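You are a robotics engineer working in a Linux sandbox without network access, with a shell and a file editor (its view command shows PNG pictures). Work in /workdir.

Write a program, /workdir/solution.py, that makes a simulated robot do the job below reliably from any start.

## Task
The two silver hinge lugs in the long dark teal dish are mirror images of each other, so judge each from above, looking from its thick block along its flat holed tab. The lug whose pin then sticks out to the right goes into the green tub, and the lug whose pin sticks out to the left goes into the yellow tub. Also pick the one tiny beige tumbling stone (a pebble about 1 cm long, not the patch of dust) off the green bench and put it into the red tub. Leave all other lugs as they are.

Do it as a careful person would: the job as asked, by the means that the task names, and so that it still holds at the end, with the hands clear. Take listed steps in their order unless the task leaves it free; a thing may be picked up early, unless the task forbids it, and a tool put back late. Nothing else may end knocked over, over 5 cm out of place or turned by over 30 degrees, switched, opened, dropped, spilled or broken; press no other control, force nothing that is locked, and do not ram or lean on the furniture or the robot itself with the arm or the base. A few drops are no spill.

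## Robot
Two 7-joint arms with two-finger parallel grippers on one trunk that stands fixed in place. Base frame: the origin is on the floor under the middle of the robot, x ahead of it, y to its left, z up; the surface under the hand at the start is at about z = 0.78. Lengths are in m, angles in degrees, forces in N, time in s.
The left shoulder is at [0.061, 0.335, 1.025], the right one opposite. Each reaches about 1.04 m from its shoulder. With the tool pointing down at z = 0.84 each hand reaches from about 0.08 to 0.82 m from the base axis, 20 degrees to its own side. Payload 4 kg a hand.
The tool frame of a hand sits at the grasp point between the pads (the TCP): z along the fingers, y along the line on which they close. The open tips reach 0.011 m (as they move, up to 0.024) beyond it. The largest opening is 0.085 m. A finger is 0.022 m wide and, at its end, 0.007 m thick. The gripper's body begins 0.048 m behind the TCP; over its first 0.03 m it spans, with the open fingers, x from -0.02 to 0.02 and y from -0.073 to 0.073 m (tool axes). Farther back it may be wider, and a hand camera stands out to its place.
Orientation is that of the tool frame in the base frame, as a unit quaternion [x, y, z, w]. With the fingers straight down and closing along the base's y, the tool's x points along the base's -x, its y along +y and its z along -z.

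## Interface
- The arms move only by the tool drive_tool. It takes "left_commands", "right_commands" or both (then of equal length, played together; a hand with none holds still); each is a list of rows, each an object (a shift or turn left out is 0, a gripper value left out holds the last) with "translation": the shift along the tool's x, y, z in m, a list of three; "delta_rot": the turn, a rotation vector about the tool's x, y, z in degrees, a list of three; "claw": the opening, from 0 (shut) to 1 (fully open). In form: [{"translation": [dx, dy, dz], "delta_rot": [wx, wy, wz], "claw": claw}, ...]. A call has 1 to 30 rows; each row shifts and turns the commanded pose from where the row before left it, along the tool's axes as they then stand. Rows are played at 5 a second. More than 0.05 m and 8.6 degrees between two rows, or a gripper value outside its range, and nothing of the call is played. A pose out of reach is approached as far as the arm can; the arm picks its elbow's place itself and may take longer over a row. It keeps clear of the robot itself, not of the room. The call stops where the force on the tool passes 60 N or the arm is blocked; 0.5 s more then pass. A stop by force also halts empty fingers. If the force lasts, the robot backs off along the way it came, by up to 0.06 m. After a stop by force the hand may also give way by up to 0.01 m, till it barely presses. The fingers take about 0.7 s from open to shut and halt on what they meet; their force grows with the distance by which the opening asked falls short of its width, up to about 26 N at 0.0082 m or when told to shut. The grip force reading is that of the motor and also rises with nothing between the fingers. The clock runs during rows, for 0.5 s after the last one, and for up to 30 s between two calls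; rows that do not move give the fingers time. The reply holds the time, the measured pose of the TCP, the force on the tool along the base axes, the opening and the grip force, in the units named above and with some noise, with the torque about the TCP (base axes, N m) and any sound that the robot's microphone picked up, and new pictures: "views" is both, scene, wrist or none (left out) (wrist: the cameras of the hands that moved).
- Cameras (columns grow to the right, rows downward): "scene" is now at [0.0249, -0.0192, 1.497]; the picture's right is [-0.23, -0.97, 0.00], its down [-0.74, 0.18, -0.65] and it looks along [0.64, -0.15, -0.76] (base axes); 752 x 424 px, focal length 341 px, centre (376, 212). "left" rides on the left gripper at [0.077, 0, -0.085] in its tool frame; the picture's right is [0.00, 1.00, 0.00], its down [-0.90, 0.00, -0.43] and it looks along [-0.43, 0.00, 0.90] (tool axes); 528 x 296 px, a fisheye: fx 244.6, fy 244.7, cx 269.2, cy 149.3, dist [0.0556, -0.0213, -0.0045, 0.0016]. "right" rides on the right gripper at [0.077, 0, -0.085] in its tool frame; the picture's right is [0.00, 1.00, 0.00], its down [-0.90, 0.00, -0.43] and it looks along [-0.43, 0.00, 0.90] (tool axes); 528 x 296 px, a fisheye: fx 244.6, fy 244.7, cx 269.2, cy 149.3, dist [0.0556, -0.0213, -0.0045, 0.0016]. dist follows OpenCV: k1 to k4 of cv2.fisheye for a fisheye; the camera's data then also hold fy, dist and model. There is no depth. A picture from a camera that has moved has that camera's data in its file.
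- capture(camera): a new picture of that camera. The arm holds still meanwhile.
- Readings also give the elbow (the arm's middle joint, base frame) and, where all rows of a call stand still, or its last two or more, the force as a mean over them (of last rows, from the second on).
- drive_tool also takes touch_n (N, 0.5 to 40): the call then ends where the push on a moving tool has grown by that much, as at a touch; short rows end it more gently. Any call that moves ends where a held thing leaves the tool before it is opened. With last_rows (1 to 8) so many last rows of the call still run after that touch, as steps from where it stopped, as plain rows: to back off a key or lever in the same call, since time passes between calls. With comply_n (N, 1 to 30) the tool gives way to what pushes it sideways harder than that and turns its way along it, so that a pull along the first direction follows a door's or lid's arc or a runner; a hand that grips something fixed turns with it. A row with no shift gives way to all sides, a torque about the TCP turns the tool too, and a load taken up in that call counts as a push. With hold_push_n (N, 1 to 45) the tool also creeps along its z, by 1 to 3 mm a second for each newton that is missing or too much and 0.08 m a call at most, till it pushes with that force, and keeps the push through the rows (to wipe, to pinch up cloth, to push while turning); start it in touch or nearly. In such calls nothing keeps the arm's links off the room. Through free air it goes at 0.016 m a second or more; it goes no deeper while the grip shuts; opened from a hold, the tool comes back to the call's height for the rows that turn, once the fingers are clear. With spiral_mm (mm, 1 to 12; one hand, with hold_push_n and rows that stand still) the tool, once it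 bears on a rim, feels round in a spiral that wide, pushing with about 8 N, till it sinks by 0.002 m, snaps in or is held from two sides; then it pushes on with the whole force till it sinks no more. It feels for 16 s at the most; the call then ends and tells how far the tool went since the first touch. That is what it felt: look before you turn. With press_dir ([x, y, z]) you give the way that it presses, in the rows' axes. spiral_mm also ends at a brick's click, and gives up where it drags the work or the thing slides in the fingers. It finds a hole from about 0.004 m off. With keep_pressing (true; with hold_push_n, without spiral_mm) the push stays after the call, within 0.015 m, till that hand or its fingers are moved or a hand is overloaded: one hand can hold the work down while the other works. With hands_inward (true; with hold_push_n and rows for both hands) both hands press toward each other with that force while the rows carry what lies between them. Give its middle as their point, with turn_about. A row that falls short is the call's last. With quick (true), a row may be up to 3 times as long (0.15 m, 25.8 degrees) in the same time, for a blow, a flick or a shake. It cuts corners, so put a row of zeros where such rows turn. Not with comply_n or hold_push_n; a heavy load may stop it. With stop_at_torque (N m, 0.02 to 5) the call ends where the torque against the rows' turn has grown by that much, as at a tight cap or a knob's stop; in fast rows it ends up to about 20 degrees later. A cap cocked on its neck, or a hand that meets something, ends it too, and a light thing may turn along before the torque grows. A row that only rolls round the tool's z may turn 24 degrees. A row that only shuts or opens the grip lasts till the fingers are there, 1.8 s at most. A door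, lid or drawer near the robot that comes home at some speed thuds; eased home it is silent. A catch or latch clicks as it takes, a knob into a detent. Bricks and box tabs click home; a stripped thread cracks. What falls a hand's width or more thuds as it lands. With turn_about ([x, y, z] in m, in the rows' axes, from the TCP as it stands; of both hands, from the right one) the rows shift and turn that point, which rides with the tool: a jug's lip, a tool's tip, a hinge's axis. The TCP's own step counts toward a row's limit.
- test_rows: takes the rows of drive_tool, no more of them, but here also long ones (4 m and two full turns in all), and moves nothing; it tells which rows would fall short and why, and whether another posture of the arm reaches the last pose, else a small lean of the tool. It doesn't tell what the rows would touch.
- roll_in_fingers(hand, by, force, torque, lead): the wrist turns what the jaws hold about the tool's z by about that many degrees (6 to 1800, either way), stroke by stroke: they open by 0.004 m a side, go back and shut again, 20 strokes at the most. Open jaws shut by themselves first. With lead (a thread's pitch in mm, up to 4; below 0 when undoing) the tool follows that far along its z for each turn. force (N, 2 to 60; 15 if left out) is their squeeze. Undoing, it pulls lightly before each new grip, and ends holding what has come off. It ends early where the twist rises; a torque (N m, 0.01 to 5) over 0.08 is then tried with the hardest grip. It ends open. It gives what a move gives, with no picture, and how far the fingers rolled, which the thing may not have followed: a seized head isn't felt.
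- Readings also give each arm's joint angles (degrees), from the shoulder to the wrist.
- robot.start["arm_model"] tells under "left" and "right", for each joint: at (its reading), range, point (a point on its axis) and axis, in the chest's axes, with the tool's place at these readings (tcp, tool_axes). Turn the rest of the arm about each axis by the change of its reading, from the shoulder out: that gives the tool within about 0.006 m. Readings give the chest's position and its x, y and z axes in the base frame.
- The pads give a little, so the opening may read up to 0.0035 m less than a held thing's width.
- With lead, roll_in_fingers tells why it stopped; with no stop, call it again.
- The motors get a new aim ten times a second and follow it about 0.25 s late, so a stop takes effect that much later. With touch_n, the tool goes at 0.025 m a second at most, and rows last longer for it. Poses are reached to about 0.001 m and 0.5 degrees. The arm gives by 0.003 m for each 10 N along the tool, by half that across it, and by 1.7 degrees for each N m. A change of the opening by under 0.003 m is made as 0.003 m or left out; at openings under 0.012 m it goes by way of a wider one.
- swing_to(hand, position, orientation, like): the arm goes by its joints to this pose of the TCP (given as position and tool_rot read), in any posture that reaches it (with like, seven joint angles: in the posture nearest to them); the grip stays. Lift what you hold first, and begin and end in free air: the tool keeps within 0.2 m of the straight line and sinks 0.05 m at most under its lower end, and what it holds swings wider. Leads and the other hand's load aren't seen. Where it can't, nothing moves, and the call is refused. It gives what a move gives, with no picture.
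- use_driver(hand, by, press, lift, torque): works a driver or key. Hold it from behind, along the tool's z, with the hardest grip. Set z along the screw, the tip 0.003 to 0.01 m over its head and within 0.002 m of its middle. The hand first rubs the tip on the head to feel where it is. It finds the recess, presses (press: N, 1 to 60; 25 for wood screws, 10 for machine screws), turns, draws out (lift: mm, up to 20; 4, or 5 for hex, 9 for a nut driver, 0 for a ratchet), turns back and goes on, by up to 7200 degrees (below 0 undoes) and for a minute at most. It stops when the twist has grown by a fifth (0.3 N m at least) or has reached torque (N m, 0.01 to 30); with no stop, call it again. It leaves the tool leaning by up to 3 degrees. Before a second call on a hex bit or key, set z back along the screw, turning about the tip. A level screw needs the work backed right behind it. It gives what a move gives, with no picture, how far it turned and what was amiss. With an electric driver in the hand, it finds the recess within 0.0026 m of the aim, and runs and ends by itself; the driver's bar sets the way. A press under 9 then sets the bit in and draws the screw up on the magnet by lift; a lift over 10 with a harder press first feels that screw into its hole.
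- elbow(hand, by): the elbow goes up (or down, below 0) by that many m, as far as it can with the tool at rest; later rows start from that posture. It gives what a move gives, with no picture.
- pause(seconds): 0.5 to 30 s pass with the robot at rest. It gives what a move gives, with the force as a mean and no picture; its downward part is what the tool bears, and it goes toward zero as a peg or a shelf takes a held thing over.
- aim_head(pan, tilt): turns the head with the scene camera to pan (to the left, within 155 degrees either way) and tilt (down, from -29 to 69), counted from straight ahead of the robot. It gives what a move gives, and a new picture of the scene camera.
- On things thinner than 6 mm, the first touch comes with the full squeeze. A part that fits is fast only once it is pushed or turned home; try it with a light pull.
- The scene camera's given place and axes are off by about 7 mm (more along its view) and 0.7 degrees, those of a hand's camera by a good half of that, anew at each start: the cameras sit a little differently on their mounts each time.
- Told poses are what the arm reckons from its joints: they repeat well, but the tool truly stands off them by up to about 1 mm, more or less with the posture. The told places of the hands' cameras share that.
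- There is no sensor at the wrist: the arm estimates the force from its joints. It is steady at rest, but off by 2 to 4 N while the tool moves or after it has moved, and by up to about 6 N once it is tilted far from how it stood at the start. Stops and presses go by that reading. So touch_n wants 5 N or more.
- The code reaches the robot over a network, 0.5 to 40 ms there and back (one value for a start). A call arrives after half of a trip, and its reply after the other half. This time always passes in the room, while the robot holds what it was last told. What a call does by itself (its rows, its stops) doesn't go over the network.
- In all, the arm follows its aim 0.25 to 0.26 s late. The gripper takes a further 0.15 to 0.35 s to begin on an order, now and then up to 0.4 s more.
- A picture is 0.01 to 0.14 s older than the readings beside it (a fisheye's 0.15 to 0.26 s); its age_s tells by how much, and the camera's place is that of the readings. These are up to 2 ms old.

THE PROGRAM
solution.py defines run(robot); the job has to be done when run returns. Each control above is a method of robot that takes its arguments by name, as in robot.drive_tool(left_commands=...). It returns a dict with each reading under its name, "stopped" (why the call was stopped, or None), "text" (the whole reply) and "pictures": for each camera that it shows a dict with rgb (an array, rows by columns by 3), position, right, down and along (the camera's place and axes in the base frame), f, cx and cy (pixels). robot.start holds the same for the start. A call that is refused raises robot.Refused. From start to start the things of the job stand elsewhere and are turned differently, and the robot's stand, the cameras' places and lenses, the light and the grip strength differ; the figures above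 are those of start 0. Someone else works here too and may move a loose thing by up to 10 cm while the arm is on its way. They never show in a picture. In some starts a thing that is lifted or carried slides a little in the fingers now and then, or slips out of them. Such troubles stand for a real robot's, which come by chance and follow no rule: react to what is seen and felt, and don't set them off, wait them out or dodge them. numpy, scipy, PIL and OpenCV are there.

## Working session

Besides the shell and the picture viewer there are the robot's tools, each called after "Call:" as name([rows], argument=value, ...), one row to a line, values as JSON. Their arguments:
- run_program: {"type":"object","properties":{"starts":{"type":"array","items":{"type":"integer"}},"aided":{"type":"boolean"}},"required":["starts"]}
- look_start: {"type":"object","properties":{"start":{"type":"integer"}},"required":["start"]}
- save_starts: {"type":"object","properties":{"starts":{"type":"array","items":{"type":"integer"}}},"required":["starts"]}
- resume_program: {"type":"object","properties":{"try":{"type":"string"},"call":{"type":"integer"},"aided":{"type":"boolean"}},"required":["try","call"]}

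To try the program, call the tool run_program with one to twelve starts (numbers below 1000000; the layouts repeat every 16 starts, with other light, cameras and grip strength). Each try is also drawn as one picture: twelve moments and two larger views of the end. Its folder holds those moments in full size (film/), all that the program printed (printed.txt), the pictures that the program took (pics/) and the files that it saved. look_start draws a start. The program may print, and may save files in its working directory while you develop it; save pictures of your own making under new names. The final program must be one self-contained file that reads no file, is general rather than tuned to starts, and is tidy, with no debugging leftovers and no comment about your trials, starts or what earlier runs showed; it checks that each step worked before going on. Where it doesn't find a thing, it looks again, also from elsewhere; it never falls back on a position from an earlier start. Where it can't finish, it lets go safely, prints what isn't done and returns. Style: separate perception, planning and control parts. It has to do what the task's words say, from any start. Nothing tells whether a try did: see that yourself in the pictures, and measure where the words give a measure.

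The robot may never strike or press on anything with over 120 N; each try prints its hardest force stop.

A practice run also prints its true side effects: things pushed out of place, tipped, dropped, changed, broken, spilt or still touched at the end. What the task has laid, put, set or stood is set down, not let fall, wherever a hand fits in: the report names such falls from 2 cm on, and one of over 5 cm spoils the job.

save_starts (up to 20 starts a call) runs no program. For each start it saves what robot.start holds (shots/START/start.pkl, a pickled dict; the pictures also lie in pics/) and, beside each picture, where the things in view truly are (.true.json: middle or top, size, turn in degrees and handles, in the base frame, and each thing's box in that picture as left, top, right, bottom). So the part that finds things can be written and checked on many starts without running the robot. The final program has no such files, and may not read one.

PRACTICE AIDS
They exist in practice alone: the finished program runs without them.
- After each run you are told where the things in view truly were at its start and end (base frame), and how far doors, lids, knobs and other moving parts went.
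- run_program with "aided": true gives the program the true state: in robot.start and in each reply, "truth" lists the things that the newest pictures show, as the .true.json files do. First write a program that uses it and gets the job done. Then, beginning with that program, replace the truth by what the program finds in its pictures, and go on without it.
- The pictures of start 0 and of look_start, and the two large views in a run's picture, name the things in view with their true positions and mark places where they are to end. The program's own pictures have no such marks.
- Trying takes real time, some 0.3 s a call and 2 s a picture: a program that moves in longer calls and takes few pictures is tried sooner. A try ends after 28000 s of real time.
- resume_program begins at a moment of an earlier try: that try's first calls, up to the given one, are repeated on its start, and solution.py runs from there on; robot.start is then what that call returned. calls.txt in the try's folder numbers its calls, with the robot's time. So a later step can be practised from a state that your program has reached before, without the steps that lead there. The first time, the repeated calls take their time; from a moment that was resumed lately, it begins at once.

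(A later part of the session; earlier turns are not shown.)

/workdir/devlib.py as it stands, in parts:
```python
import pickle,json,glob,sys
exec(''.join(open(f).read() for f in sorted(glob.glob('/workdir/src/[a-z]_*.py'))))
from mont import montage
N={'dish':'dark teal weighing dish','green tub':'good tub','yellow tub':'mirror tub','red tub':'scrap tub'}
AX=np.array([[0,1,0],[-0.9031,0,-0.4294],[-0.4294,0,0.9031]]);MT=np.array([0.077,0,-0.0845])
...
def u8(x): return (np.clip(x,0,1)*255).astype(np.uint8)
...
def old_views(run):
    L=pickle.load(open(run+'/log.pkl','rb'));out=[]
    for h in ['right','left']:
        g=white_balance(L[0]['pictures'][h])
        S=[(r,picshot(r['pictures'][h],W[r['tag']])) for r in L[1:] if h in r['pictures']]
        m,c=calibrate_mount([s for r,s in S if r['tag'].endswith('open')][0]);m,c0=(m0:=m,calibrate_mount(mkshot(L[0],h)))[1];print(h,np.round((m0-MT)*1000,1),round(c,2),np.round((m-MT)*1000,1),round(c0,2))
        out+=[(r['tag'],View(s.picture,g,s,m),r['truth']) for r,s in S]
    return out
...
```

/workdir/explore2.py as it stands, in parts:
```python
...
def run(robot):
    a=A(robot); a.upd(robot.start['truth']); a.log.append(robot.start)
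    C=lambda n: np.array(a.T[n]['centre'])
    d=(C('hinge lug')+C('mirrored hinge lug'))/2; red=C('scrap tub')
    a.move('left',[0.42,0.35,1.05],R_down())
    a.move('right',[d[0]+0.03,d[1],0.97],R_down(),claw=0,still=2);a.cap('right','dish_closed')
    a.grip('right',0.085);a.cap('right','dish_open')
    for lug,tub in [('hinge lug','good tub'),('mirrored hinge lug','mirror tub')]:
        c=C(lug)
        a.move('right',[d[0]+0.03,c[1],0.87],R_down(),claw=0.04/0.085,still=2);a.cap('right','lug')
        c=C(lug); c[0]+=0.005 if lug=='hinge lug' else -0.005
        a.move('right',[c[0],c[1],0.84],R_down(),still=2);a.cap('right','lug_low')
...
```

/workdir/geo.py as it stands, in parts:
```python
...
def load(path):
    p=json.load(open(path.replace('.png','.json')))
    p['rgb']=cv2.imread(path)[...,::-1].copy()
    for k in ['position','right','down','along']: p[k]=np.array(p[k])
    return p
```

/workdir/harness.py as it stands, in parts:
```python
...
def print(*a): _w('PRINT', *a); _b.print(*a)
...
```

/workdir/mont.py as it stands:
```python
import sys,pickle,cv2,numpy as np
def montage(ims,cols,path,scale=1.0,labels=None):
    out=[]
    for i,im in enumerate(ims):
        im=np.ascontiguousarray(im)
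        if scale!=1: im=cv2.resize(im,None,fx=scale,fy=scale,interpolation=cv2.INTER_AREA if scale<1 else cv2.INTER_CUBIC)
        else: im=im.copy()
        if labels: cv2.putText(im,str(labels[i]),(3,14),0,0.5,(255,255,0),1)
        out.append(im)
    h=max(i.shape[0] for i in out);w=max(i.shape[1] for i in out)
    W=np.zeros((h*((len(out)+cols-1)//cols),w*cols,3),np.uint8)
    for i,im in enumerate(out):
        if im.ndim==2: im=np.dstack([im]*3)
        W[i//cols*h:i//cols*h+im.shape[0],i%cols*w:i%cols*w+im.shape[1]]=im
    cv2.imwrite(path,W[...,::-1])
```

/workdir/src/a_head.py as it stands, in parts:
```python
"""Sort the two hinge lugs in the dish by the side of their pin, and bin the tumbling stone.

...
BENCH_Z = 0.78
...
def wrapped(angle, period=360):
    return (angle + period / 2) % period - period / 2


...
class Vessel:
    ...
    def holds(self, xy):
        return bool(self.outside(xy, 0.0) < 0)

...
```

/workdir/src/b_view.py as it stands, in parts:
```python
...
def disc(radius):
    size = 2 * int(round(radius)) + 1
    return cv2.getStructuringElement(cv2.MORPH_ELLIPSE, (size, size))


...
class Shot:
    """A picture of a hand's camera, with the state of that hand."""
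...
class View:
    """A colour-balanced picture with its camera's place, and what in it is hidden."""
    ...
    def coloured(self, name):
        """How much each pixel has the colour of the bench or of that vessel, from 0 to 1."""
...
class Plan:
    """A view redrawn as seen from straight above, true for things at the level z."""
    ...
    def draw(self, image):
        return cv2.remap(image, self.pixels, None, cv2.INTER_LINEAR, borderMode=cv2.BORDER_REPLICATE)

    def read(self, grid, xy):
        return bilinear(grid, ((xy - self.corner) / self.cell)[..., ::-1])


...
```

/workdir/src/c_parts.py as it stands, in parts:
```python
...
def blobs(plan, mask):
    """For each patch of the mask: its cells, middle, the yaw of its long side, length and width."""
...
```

```bash
cd /workdir && cat > ev.py <<'E'
import sys,re,pickle,glob,numpy as np
sys.path.insert(0,'/workdir')
from devlib import *
for d in sorted(sum([glob.glob(f'runs/{a}*') for a in sys.argv[1:]],[])):
    L=pickle.load(open(d+'/log.pkl','rb'));txt=open(d+'/out.txt').read()
    o=d[5:]+f' v{len(L)} cal '+' '.join(re.findall(r'calib .*\] (\S+)',txt))
    o+=' felt '+' '.join('%.1f'%(float(x)*1e3) for x in re.findall(r'felt (\S+)\n',txt))
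    o+=' clear '+' '.join('%d'%(float(x)*1e3) for x in re.findall(r'plan_grasps.*clear (\S+)',txt))
    o+=' tests %d'%txt.count('  test ')
    if L[0]['truth']:
        first={};last={};verr={};ok={}
        for i,v in enumerate(L):
            T=v['truth']
            for t in T:
                n=t['name']
                if n in N.values() or 'stone' in n: first.setdefault(n,t);last[n]=t
            for name,xy,yaw,fit,doubt in v['vessels']:
                t=[t for t in T if t['name']==N[name]]
                if t and np.linalg.norm(xy-v['xy'])<0.14: verr[name]=max(verr.get(name,(0,0)),(round(np.linalg.norm(xy-t[0]['centre'][:2])*1e3),round(abs(wrapped(yaw-t[0]['yaw'],180)))))
            for part,tub in (('hinge lug','green tub'),('mirrored hinge lug','yellow tub'),('tumbling stone','red tub')):
                tb=last.get(N[tub])
                for t in T:
                    if tb and t['name']==part and t['centre'][2]<0.80 and Vessel(tub,np.array(tb['centre'][:2]),tb['yaw']).holds(np.array(t['centre'][:2])): ok[tub[0]]=t['tilt']
        o+=f' in {ok} verr '+' '.join(f'{k[0]}{a}/{b}' for k,(a,b) in verr.items())
        o+=' stone0 %s'%(np.round(np.array(first['tumbling stone']['centre'][:2])-first['scrap tub']['centre'][:2],3) if 'tumbling stone' in first else None)
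        for n in N.values():
            if n in first and np.linalg.norm(np.subtract(first[n]['centre'],last[n]['centre']))>0.002: o+=f' MOVED {n} {first[n]["centre"]}->{last[n]["centre"]}'
    print(o)
    for l in re.findall(r'PRINT (?!Done)(.*)',txt): print('     ',l)
    if 'Traceback' in txt: print(txt[txt.index('Traceback'):])
E
python ev.py 009; grep -n -B6 -A45 "slipped" runs/009_start25/out.txt | cut -c1-200 | grep -v "drive l [0-9]* None" 
```

```text
009_start17 v17 cal 0.26 0.22 felt -0.3 7.2 -0.2 3.6 -0.6 0.7 clear 12 13 16 tests 0 in {'g': 0, 'y': 0, 'r': 0} verr g4/0 d3/0 y5/1 r5/0 stone0 [0.087 0.105]
009_start18 v18 cal 0.43 0.44 felt 0.2 2.6 0.4 4.3 -0.3 0.3 clear 12 13 18 16 tests 0 in {'g': 0, 'y': 0, 'r': 0} verr g3/0 d3/0 y5/1 r5/0 stone0 [0.108 0.159]
009_start19 v17 cal 0.69 0.24 felt -0.4 1.9 -0.4 2.0 -0.2 0.5 clear 12 13 10 tests 0 in {'g': 0, 'y': 0, 'r': 0} verr g4/0 d3/0 y6/0 r5/0 stone0 [-0.011  0.17 ]
009_start20 v17 cal 0.6 0.4 felt 0.0 3.3 0.1 8.7 -0.1 1.7 clear 12 13 20 tests 0 in {'g': 0, 'y': 0, 'r': 58} verr g6/0 d4/0 y6/1 r4/0 stone0 [0.103 0.055]
009_start21 v17 cal 0.57 0.53 felt -0.2 3.5 0.0 3.9 0.4 1.1 clear 13 13 21 tests 1 in {'g': 0, 'y': 0, 'r': 0} verr g5/0 d2/0 y3/0 r5/1 stone0 [0.061 0.162]
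009_start22 v23 cal 0.42 0.33 felt 0.7 4.9 0.5 4.2 0.0 0.9 clear 13 12 30 29 tests 0 in {'g': 0, 'y': 0, 'r': 0} verr g4/1 d4/0 y5/1 r7/0 stone0 [0.026 0.368]
009_start24 v19 cal 0.55 0.37 felt -0.1 1.7 0.3 3.8 -0.2 0.6 clear 12 13 16 14 tests 2 in {'g': 0, 'y': 0, 'r': 0} verr g3/1 d4/0 y6/0 r5/1 stone0 [0.14 0.25]
009_start25 v20 cal 0.25 0.31 felt -0.3 3.9 -0.2 3.9 0.5 0.1 1.2 clear 12 13 20 8 tests 2 in {'g': 0, 'y': 0, 'r': 117} verr g5/0 d3/0 y6/0 r6/0 stone0 [0.136 0.252]
      the stone: it slipped out of the fingers
009_start27 v18 cal 0.42 0.56 felt -0.1 2.6 -0.3 3.4 -0.1 0.5 clear 13 13 20 22 tests 0 in {'g': 0, 'y': 0, 'r': 0} verr g4/0 d3/0 y7/1 r4/0 stone0 [0.102 0.111]
009_start29 v22 cal 0.43 0.3 felt -0.3 2.3 -0.1 2.8 -0.9 2.4 clear 12 11 8 tests 2 in {'g': 0, 'y': 0, 'r': 0} verr g3/1 d2/0 y3/2 r5/2 stone0 [0.107 0.319]
009_start30 v17 cal 0.3 0.2 felt -0.8 1.3 -0.7 2.1 -1.1 -0.5 clear 13 14 22 tests 0 in {'g': 0, 'y': 0, 'r': 58} verr g7/0 d4/0 y8/0 r6/0 stone0 [0.112 0.123]
009_start31 v17 cal 0.24 0.36 felt 0.4 3.4 0.7 5.9 0.1 1.9 clear 13 13 13 tests 0 in {'g': 0, 'y': 0, 'r': 0} verr g3/0 d2/0 y6/0 r5/1 stone0 [0.121 0.143]
91-  drive l 15 9 t 106.8 [0.6605, 0.4707, 0.8096] w 0.0215 F [0.7, -0.7, 1.0] j7 163.4  
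92-  drive l 13 5 t 109.3 [0.6609, 0.4704, 0.8046] w 0.0215 F [0.5, 0.1, 1.9] j7 164.2 stopped in row 10 (left hand): the force on the tool changed by as much as  
93-   felt 0.0005
97:PRINT the stone: it slipped out of the fingers
101-VIEW 16 [0.661 0.47 ] yaw -8 lean 1 
102-   found stone (0.6645 0.4444 0.780) yaw 157 8x6 s1.00 None
104-VIEW 17 [0.664 0.444] yaw -8 lean 0 
105-   found stone (0.6657 0.4444 0.780) yaw 162 9x5 s1.00 None
106-   plan_grasps 222 best [0.661  0.4459 0.8041] yaw -18 [0. 0.] open 0.022 cost 2.39 clear 0.008
108-  drive l 16 9 t 124.9 [0.6614, 0.4456, 0.8098] w 0.022 F [0.6, -0.4, 0.3] j7 170.1  
109-  drive l 13 5 t 127.3 [0.6613, 0.4459, 0.8042] w 0.022 F [0.1, 0.0, 1.4] j7 170.3 stopped in row 10 (left hand): the force on the tool changed by as much as  
110-   felt 0.0001
114-   plan_set_downs 108 best [0.5205 0.2217 0.8082] yaw -3 [ 0. -0.] open 0.018 cost 0.07 clear 0.024
116-VIEW 18 [0.52  0.222] yaw -3 lean 0 red (0.519 0.220) 90 f0.89 d5
117-   plan_set_downs 108 best [0.5192 0.2196 0.8082] yaw -3 [ 0. -0.] open 0.018 cost 0.01 clear 0.024
119-  drive l 14 9 t 140.0 [0.5196, 0.2195, 0.8186] w 0.0075 F [0.4, 0.7, 0.7] j7 111.3  
120-  drive l 1 9 t 140.8 [0.5187, 0.2196, 0.8208] w 0.0075 F [0.6, 0.4, 0.0] j7 111.2  
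121-  drive l 20 5 t 144.1 [0.5187, 0.2201, 0.8094] w 0.0075 F [0.2, -1.3, 1.8] j7 111.0 stopped in row 14 (left hand): the force on the tool changed by as much as  
122-   felt 0.0012
128-VIEW 19 [0.519 0.22 ] yaw -3 lean 0 red (0.521 0.220) 90 f0.88 d4
129-   found stone (0.5233 0.2196 0.784) yaw 177 9x5 s1.00 None
131-PRINT Done: the lug with its pin to the right into the green tub
132-PRINT Done: the lug with its pin to the left into the yellow tub
133-PRINT Done: the stone into the red tub
```

```bash
cd /workdir && sed -n 86,100p runs/009_start25/out.txt | cut -c1-200; grep -h "  test " runs/009_*/out.txt | cut -c1-170; grep -E "VIEW|found|plan_gr" runs/009_start22/out.txt | tail -22 | cut -c1-170
cat > sv.py <<'E'
import sys,pickle
sys.path.insert(0,'/workdir')
from devlib import *
def getview(d,i):
    v=pickle.load(open(d+'/log.pkl','rb'))[i]
    V=View(v['picture'],v['gains'],Shot(v['picture'],v['tcp'],v['rotation'],v['opening']),v['shift'])
    return V,[Vessel(*x) for x in v['vessels']],v
if __name__=='__main__':
    ims=[];lab=[]
    for a in sys.argv[1:]:
        d,i=a.split(':')
        for k in i.split(','):
            V,_,_=getview('runs/'+d,int(k));ims.append(u8(V.rgb**0.8));lab.append(f'{d}:{k}')
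    montage(ims,3 if len(ims)>4 else 2,'/tmp/o.png',labels=lab)
E
python sv.py 009_start25:13,14,15,16,17 009_start29:13,17,18 009_start22:13,18,19 009_start19:14
```

```text
VIEW 15 [0.657 0.47 ] yaw -15 lean 0 
   found stone (0.6600 0.4712 0.780) yaw 142 10x8 s1.00 None
   plan_grasps 407 best [0.66   0.4712 0.8041] yaw -23 [0. 0.] open 0.022 cost 0.29 clear 0.020
  test left hand would fall short: row 1, 2 (row 1: joint 7 at its end (1 is at the shoulder); short by 0.018 m and 8.0 degrees; another posture of the arm r
  drive l 4 None t 103.3 [0.6602, 0.4706, 0.8848] w 0.0215 F [0.3, -0.7, -0.6] j7 166.1  
  drive l 15 9 t 106.8 [0.6605, 0.4707, 0.8096] w 0.0215 F [0.7, -0.7, 1.0] j7 163.4  
  drive l 13 5 t 109.3 [0.6609, 0.4704, 0.8046] w 0.0215 F [0.5, 0.1, 1.9] j7 164.2 stopped in row 10 (left hand): the force on the tool changed by as much as  
   felt 0.0005
  drive l 3 None t 110.5 [0.6608, 0.4704, 0.8057] w 0.0215 F [0.5, 0.5, 0.8] j7 164.2  
  drive l 1 None t 111.8 [0.6608, 0.4704, 0.8058] w 0.0081 F [0.6, 0.3, 0.8] j7 164.2  
  drive l 6 None t 113.1 [0.6607, 0.4698, 0.8848] w 0.0 F [-0.3, -0.2, -1.1] j7 166.4 stopped in row 5 (left hand): the held thing left the tool; the commanded p 
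PRINT the stone: it slipped out of the fingers
  drive l 5 None t 115.6 [0.683, 0.4647, 0.9891] w 0.0 F [0.5, -0.6, 0.1] j7 175.1  
  drive l 3 None t 116.3 [0.683, 0.4647, 0.9892] w 0.0 F [0.6, -0.5, 0.2] j7 175.1  
  drive l 1 None t 117.6 [0.683, 0.4647, 0.9892] w 0.022 F [0.5, -0.5, 0.3] j7 175.1  
  test right hand would fall short: row 2, 3 (row 2: joint 7 at its end (1 is at the shoulder); short by 0.04 m and 12.0 degrees; another posture of the arm 
  test left hand would fall short: row 1 (row 1: joint 7 at its end (1 is at the shoulder); short by 0.118 m and 1.0 degrees; another posture of the arm reac
  test left hand would fall short: row 1 (row 1: joint 7 at its end (1 is at the shoulder); short by 0.047 m and 3.0 degrees; another posture of the arm reac
  test left hand would fall short: row 1 (row 1: joint 6, 7 at its end (1 is at the shoulder); short by 0.075 m and 0.0 degrees; another posture of the arm r
  test left hand would fall short: row 1, 2 (row 1: joint 7 at its end (1 is at the shoulder); short by 0.018 m and 8.0 degrees; another posture of the arm r
  test right hand would fall short: row 2, 3 (row 2: joint 7 at its end (1 is at the shoulder); short by 0.06 m and 15.0 degrees; another posture of the arm 
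  test right hand would fall short: row 1, 2 (row 1: joint 7 at its end (1 is at the shoulder); short by 0.032 m and 5.0 degrees; another posture of the arm 
VIEW 12 [0.573 0.17 ] yaw -0 lean 0 red (0.574 0.169) 90 f0.80 d7
VIEW 13 [0.574 0.169] yaw -0 lean 0 red (0.573 0.169) 90 f0.80 d6
   found stone (0.7175 0.1499 0.780) yaw 163 5x4 s0.25 None | stone (0.6792 0.0669 0.780) yaw -153 5x4 s0.22 None
VIEW 14 [0.574 0.259] yaw -30 lean 0 red (0.573 0.172) 90 f0.80 d8
   found 
VIEW 15 [0.574 0.079] yaw 30 lean 0 red (0.572 0.167) 90 f0.80 d8
   found stone (0.6956 0.1330 0.780) yaw -170 11x8 s0.39 None | stone (0.7211 0.1497 0.780) yaw 160 10x5 s0.23 None
VIEW 16 [0.654 0.169] yaw 60 lean 0 red (0.577 0.171) 91 f0.84 d4
   found stone (0.6773 0.1188 0.780) yaw 96 10x9 s0.21 None | stone (0.7185 0.1469 0.780) yaw 170 9x4 s0.20 None
VIEW 17 [0.494 0.169] yaw 60 lean 0 red (0.572 0.164) 89 f0.82 d7
   found 
VIEW 18 [0.574 0.369] yaw 60 lean 0 
   found stone (0.6828 0.5268 0.780) yaw -160 12x10 s0.60 None | stone (0.6014 0.4691 0.780) yaw 67 12x7 s0.46 None | stone (0.7256 0.2395 0.780) yaw 77 11x9 s0.25 None
VIEW 19 [0.683 0.527] yaw 60 lean 0 
   found stone (0.6021 0.5357 0.780) yaw 137 11x8 s1.00 None | stone (0.6396 0.4608 0.780) yaw 115 4x4 s0.25 None
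   plan_grasps 453 best [0.6021 0.5357 0.8041] yaw 137 [-0.  0.] open 0.022 cost 0.86 clear 0.030
VIEW 20 [0.602 0.536] yaw 137 lean 0 
   found stone (0.6032 0.5361 0.780) yaw 139 11x7 s1.00 None | stone (0.6495 0.4696 0.780) yaw -152 15x11 s0.34 None
   plan_grasps 459 best [0.6032 0.5361 0.8041] yaw 139 [-0.  0.] open 0.022 cost 0.56 clear 0.029
VIEW 21 [0.572 0.164] yaw 19 lean 1 red (0.569 0.167) 90 f0.87 d5
VIEW 22 [0.569 0.167] yaw 4 lean 0 red (0.571 0.169) 90 f0.86 d4
   found stone (0.5712 0.1640 0.784) yaw -174 10x7 s1.00 None
```

View /tmp/o.png

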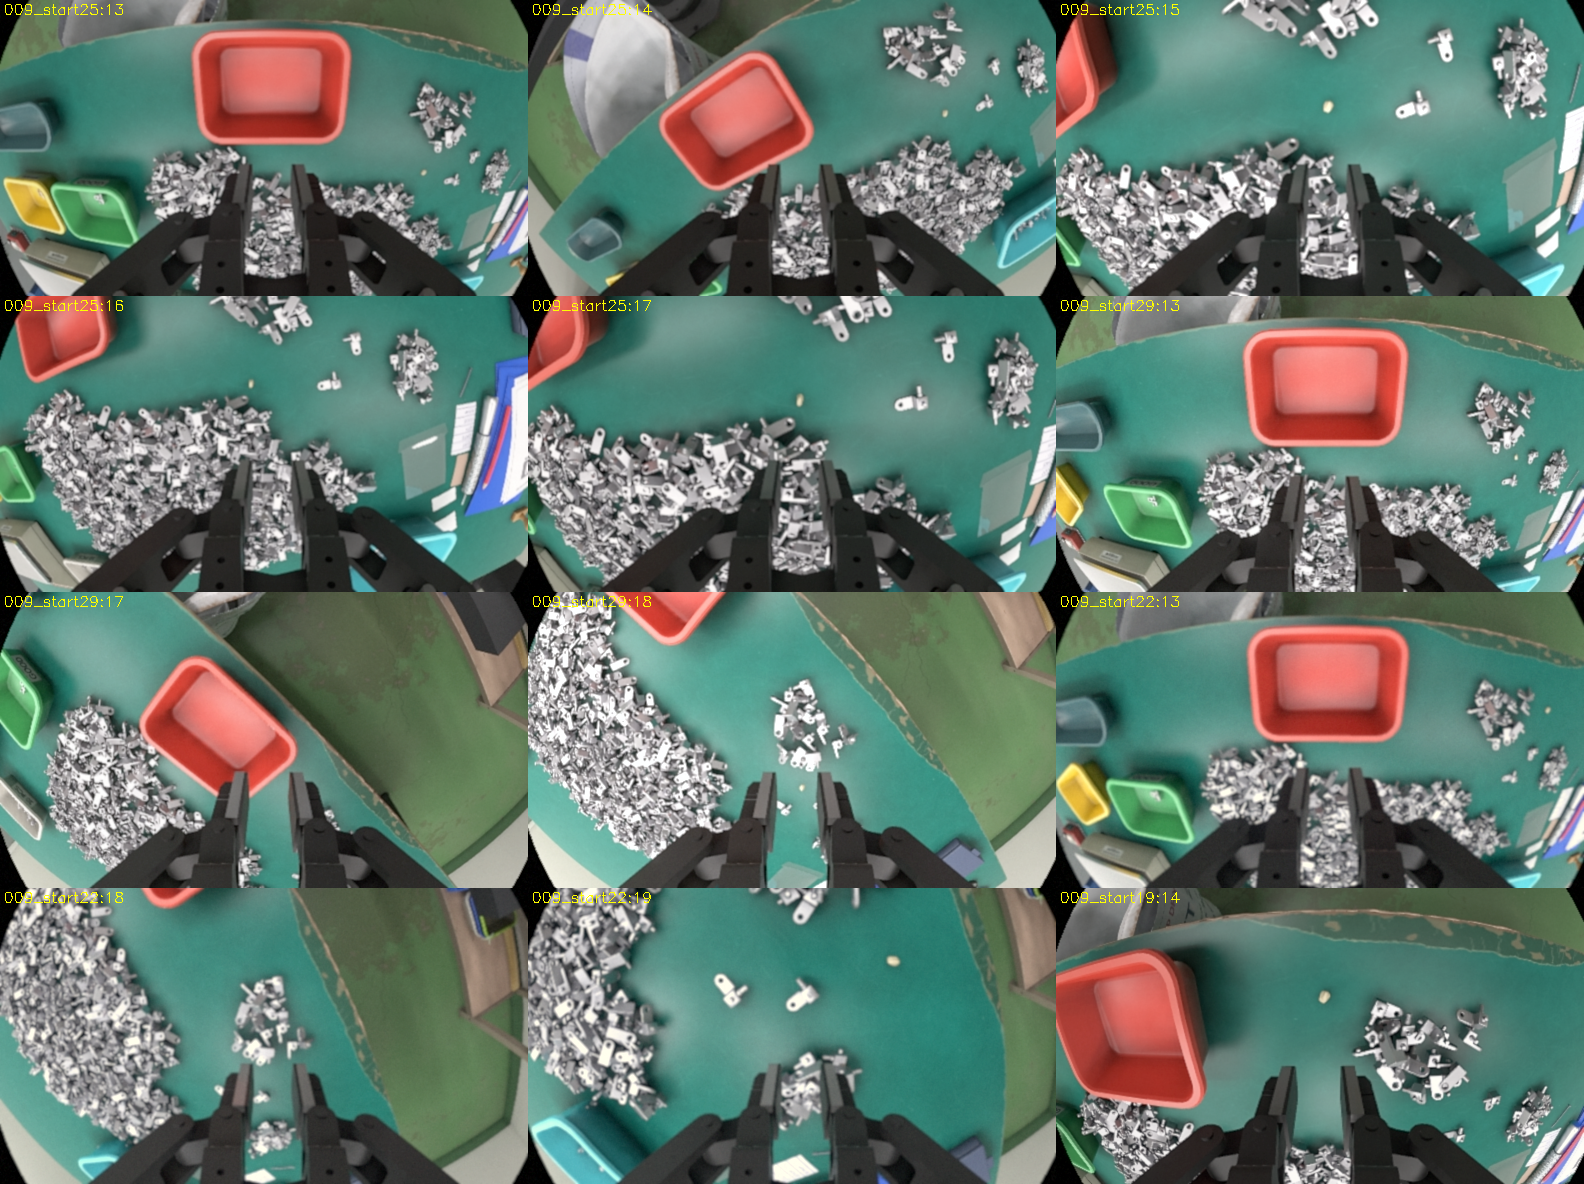

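```bash
cd /workdir && cat > st.py <<'E'
import sys,glob
from sv import *
rows=[]
for d in sorted(sum([glob.glob(f'runs/{a}*') for a in sys.argv[1:]],[])):
    L=pickle.load(open(d+'/log.pkl','rb'))
    P=[t['centre'][:2] for v in L for t in v['truth'] if 'stone' in t['name'] and t['centre'][2]<0.795]
    for i,v in enumerate(L):
        view=View(v['picture'],v['gains'],Shot(v['picture'],v['tcp'],v['rotation'],v['opening']),v['shift'])
        centre=v['xy'];radius=0.38 if v['tcp'][2]>0.95 else 0.14
        plan = Plan(view, centre, radius + 0.03, BENCH_Z + 0.004, 0.0007 if radius < 0.15 else 0.001)
        rgb = cv2.GaussianBlur(plan.draw(view.rgb), (0, 0), 0.0007 / plan.cell)
        red, green, blue = np.moveaxis(rgb, -1, 0)
        beige = np.minimum(red, green) - blue
        lift = beige - cv2.morphologyEx(beige, cv2.MORPH_OPEN, disc(0.008 / plan.cell))
        mask = (beige > 0.03) & (lift > 0.03) & (green > 0.62 * red) & (blue > 0.4 * green) & plan.visible
        plain = plan.draw(np.maximum(view.coloured("bench"), view.coloured("red tub")))
        white=rgb.min(axis=2)
        for cells, xy, yaw, length, width in blobs(plan, mask):
            if not (0.004 < length < 0.018 and 0.003 < width and np.linalg.norm(xy - centre) < radius): continue
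            distance = np.linalg.norm(plan.xy - xy, axis=-1)
            ring = (distance > 0.009) & (distance < 0.016) & plan.visible
            around = (distance > 0.009) & (distance < 0.03) & plan.visible
            if ring.sum()<20: continue
            brightness = np.percentile(green[cells], 75) / np.median(green[ring])
            alone = plain[ring].mean();specks = mask[around].sum() / cells.sum()
            if not(brightness>1.15 and alone>0.4): continue
            near=distance<0.025
            lvl=(np.percentile(green[cells],75)+np.median(green[ring]))/2
            lab=cv2.connectedComponents(((green>lvl)&near).astype(np.uint8))[1]
            k=np.bincount(lab[cells],minlength=2)[1:].argmax()+1
            spread=distance[lab==k].max() if (lab==k).any() else 0
            true=min(np.linalg.norm(xy-p) for p in P)<0.008
            rows.append((true,v['tcp'][2]>0.95,np.linalg.norm(xy-view.position[:2]),length*1e3,width*1e3,np.percentile(beige[cells],75),np.percentile((beige/green)[cells],75),brightness,alone,specks,spread*1e3,np.median((red/green)[cells]),d[5:],i,*xy))
pickle.dump(rows,open('/tmp/st.pkl','wb'))
np.set_printoptions(linewidth=200,precision=2,suppress=True)
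print('cols: dist len wid beige ratio bright alone specks spread r/g')
for far in (0,1):
    A=np.array([r[2:12] for r in rows if r[0] and r[1]==far]);print('true far',far,len(A));print(np.percentile(A,[0,10,50,90,100],axis=0))
    F=[r for r in rows if not r[0] and r[1]==far];print('false',len(F))
    F=[r for r in F if r[10]<10 and r[6]>0.07 and r[9]<0.8 and r[8]>0.5]
    for r in sorted(F,key=lambda r:-r[8]*r[5])[:10]: print(np.array(r[2:12]),r[12:14],np.round(r[14:],3))
E
python st.py 009
```

```text
cols: dist len wid beige ratio bright alone specks spread r/g
true far 0 29
[[ 0.05  7.9   5.08  0.12  0.16  1.73  1.    0.    3.42  0.99]
 [ 0.05  9.32  6.52  0.13  0.18  1.88  1.    0.    4.43  1.01]
 [ 0.05  9.89  7.35  0.14  0.19  1.95  1.    0.    4.71  1.02]
 [ 0.06 10.41  7.72  0.15  0.19  2.03  1.    0.    4.98  1.33]
 [ 0.08 10.65  7.9   0.16  0.2   2.19  1.    0.    5.04  1.35]]
false 32
[0.14 7.79 5.11 0.06 0.17 2.91 0.98 0.   5.15 1.28] ('009_start25', 18) [0.59 0.22]
[0.15 7.14 5.74 0.06 0.16 2.61 0.91 0.   6.18 1.16] ('009_start29', 20) [0.64 0.22]
[0.19 9.12 4.92 0.05 0.11 2.05 1.   0.   9.7  1.29] ('009_start30', 15) [0.68 0.15]
[0.14 7.8  4.21 0.05 0.21 2.2  0.9  0.   6.46 1.1 ] ('009_start27', 16) [0.64 0.23]
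[0.19 5.6  3.51 0.05 0.07 1.39 1.   0.   9.16 1.1 ] ('009_start27', 16) [0.69 0.23]
[0.15 7.9  3.55 0.04 0.16 2.69 0.99 0.   6.08 1.12] ('009_start22', 21) [0.63 0.18]
[0.19 8.64 6.4  0.04 0.07 1.33 1.   0.   7.44 1.4 ] ('009_start24', 17) [0.69 0.25]
true far 1 30
[[ 0.06  6.76  4.58  0.05  0.06  1.44  0.99  0.    4.43  0.93]
 [ 0.17  8.12  5.59  0.08  0.1   1.51  1.    0.    4.54  0.94]
 [ 0.22  9.06  7.43  0.1   0.15  1.66  1.    0.    5.04  0.97]
 [ 0.36 10.25  8.63  0.12  0.17  1.81  1.    0.    6.26  0.99]
 [ 0.38 10.49  9.21  0.12  0.19  1.99  1.    0.15  6.66  1.  ]]
false 91
[0.31 8.   6.   0.1  0.13 1.62 1.   0.   4.74 0.95] ('009_start24', 13) [0.71 0.46]
[0.31 7.47 6.29 0.09 0.13 1.57 1.   0.   5.24 0.96] ('009_start24', 12) [0.71 0.46]/workdir/st.py:33: RuntimeWarning: divide by zero encountered in divide
  rows.append((true,v['tcp'][2]>0.95,np.linalg.norm(xy-view.position[:2]),length*1e3,width*1e3,np.percentile(beige[cells],75),np.percentile((beige/green)[cells],75),brightness,alone,specks,spread*1e3,np.median((red/green)[cells]),d[5:],i,*xy))
/workdir/st.py:33: RuntimeWarning: invalid value encountered in divide
  rows.append((true,v['tcp'][2]>0.95,np.linalg.norm(xy-view.position[:2]),length*1e3,width*1e3,np.percentile(beige[cells],75),np.percentile((beige/green)[cells],75),brightness,alone,specks,spread*1e3,np.median((red/green)[cells]),d[5:],i,*xy))
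```

```bash
cd /workdir && python - <<'E'
import pickle,numpy as np
np.set_printoptions(linewidth=200,precision=2,suppress=True)
rows=pickle.load(open('/tmp/st.pkl','rb'))
for far in (0,1):
    F=[r for r in rows if not r[0] and r[1]==far and r[9]<0.8 and r[8]>0.4]
    print(far,len(F))
    for r in sorted(F,key=lambda r:-r[6])[:14]: print(np.array(r[2:12]),r[12:14],np.round(r[14:],3))
E
```

```text
0 26
[ 0.17 14.62 10.22  0.53  0.55  2.09  0.52  0.23 24.96  0.99] ('009_start29', 10) [ 0.69 -0.44]
[ 0.19 15.91  9.66  0.51  0.54  2.14  0.52  0.   10.82  1.03] ('009_start20', 10) [ 0.72 -0.41]
[ 0.19 13.02  9.65  0.44  0.52  2.18  0.5   0.45 10.96  1.06] ('009_start21', 10) [ 0.69 -0.39]
[ 0.21 16.09 13.49  0.46  0.51  2.13  0.49  0.68 11.91  1.1 ] ('009_start18', 10) [ 0.87 -0.41]
[ 0.18 10.44  6.75  0.43  0.5   1.37  0.4   0.   17.59  1.04] ('009_start31', 10) [ 0.74 -0.51]
[ 0.2  16.09 11.88  0.32  0.5   3.1   0.45  0.44 10.84  1.12] ('009_start24', 10) [ 0.86 -0.27]
[ 0.21 13.08 11.09  0.43  0.48  3.98  0.52  0.51 10.64  1.07] ('009_start30', 10) [ 0.89 -0.31]
[ 0.21 16.87 13.07  0.39  0.47  2.64  0.47  0.54 10.12  1.08] ('009_start19', 10) [ 0.87 -0.36]
[ 0.18 12.31  7.01  0.44  0.47  1.59  0.47  0.01 18.3   0.94] ('009_start27', 10) [ 0.74 -0.43]
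[ 0.21  9.89  6.14  0.39  0.47  2.05  0.41  0.17 24.95  1.09] ('009_start22', 11) [ 0.88 -0.32]
[ 0.21 16.25 12.76  0.38  0.46  3.7   0.52  0.32 10.66  1.09] ('009_start22', 10) [ 0.88 -0.31]
[ 0.19  5.64  3.58  0.38  0.39  1.85  0.41  0.27 24.99  1.03] ('009_start19', 11) [ 0.87 -0.35]
[0.14 7.8  4.21 0.05 0.21 2.2  0.9  0.   6.46 1.1 ] ('009_start27', 16) [0.64 0.23]
[ 0.13 15.42  6.23  0.07  0.19  1.21  0.47  0.55  8.88  0.93] ('009_start22', 20) [0.52 0.54]
1 62
[ 0.19 14.03  6.15  0.31  0.58  3.19  0.73  0.15 25.    1.05] ('009_start30', 2) [ 0.74 -0.23]
[ 0.2  14.42  5.92  0.27  0.58  2.13  0.84  0.   24.9   1.07] ('009_start25', 7) [ 0.69 -0.18]
[ 0.19 16.56  3.12  0.17  0.57  1.6   0.72  0.   24.93  1.01] ('009_start30', 7) [ 0.74 -0.23]
[ 0.2  10.2   4.6   0.22  0.52  1.87  0.91  0.   24.96  1.04] ('009_start25', 1) [ 0.69 -0.18]
[ 0.19 16.64  9.86  0.42  0.51  2.73  0.42  0.09 24.96  1.12] ('009_start22', 8) [ 0.74 -0.27]
[ 0.19 17.95  5.77  0.26  0.5   1.92  0.66  0.   24.99  1.1 ] ('009_start24', 8) [ 0.74 -0.22]
[ 0.19  8.07  3.15  0.15  0.49  1.41  0.77  0.   24.98  0.97] ('009_start30', 1) [ 0.74 -0.23]
[ 0.2   7.4   3.18  0.16  0.46  1.59  0.94  0.43 25.    0.98] ('009_start25', 2) [ 0.69 -0.18]
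[ 0.23 11.37  3.36  0.29  0.38  1.79  0.71  0.   24.97  1.02] ('009_start20', 1) [ 0.71 -0.38]
[ 0.23 15.51  5.1   0.35  0.38  1.95  0.7   0.05 25.    1.  ] ('009_start20', 7) [ 0.71 -0.38]
[ 0.23 12.4   3.75  0.33  0.37  1.87  0.68  0.04 24.96  0.99] ('009_start20', 2) [ 0.71 -0.38]
[ 0.21  5.89  3.82  0.32  0.36  2.17  0.44  0.   24.97  0.96] ('009_start30', 6) [ 0.86 -0.24]
[ 0.22 16.62  6.52  0.07  0.24  1.19  0.42  0.02 24.96  1.01] ('009_start30', 2) [ 0.5  -0.08]
[ 0.22 18.    6.35  0.07  0.21  1.25  0.52  0.   24.96  1.  ] ('009_start31', 2) [ 0.5  -0.08]
```

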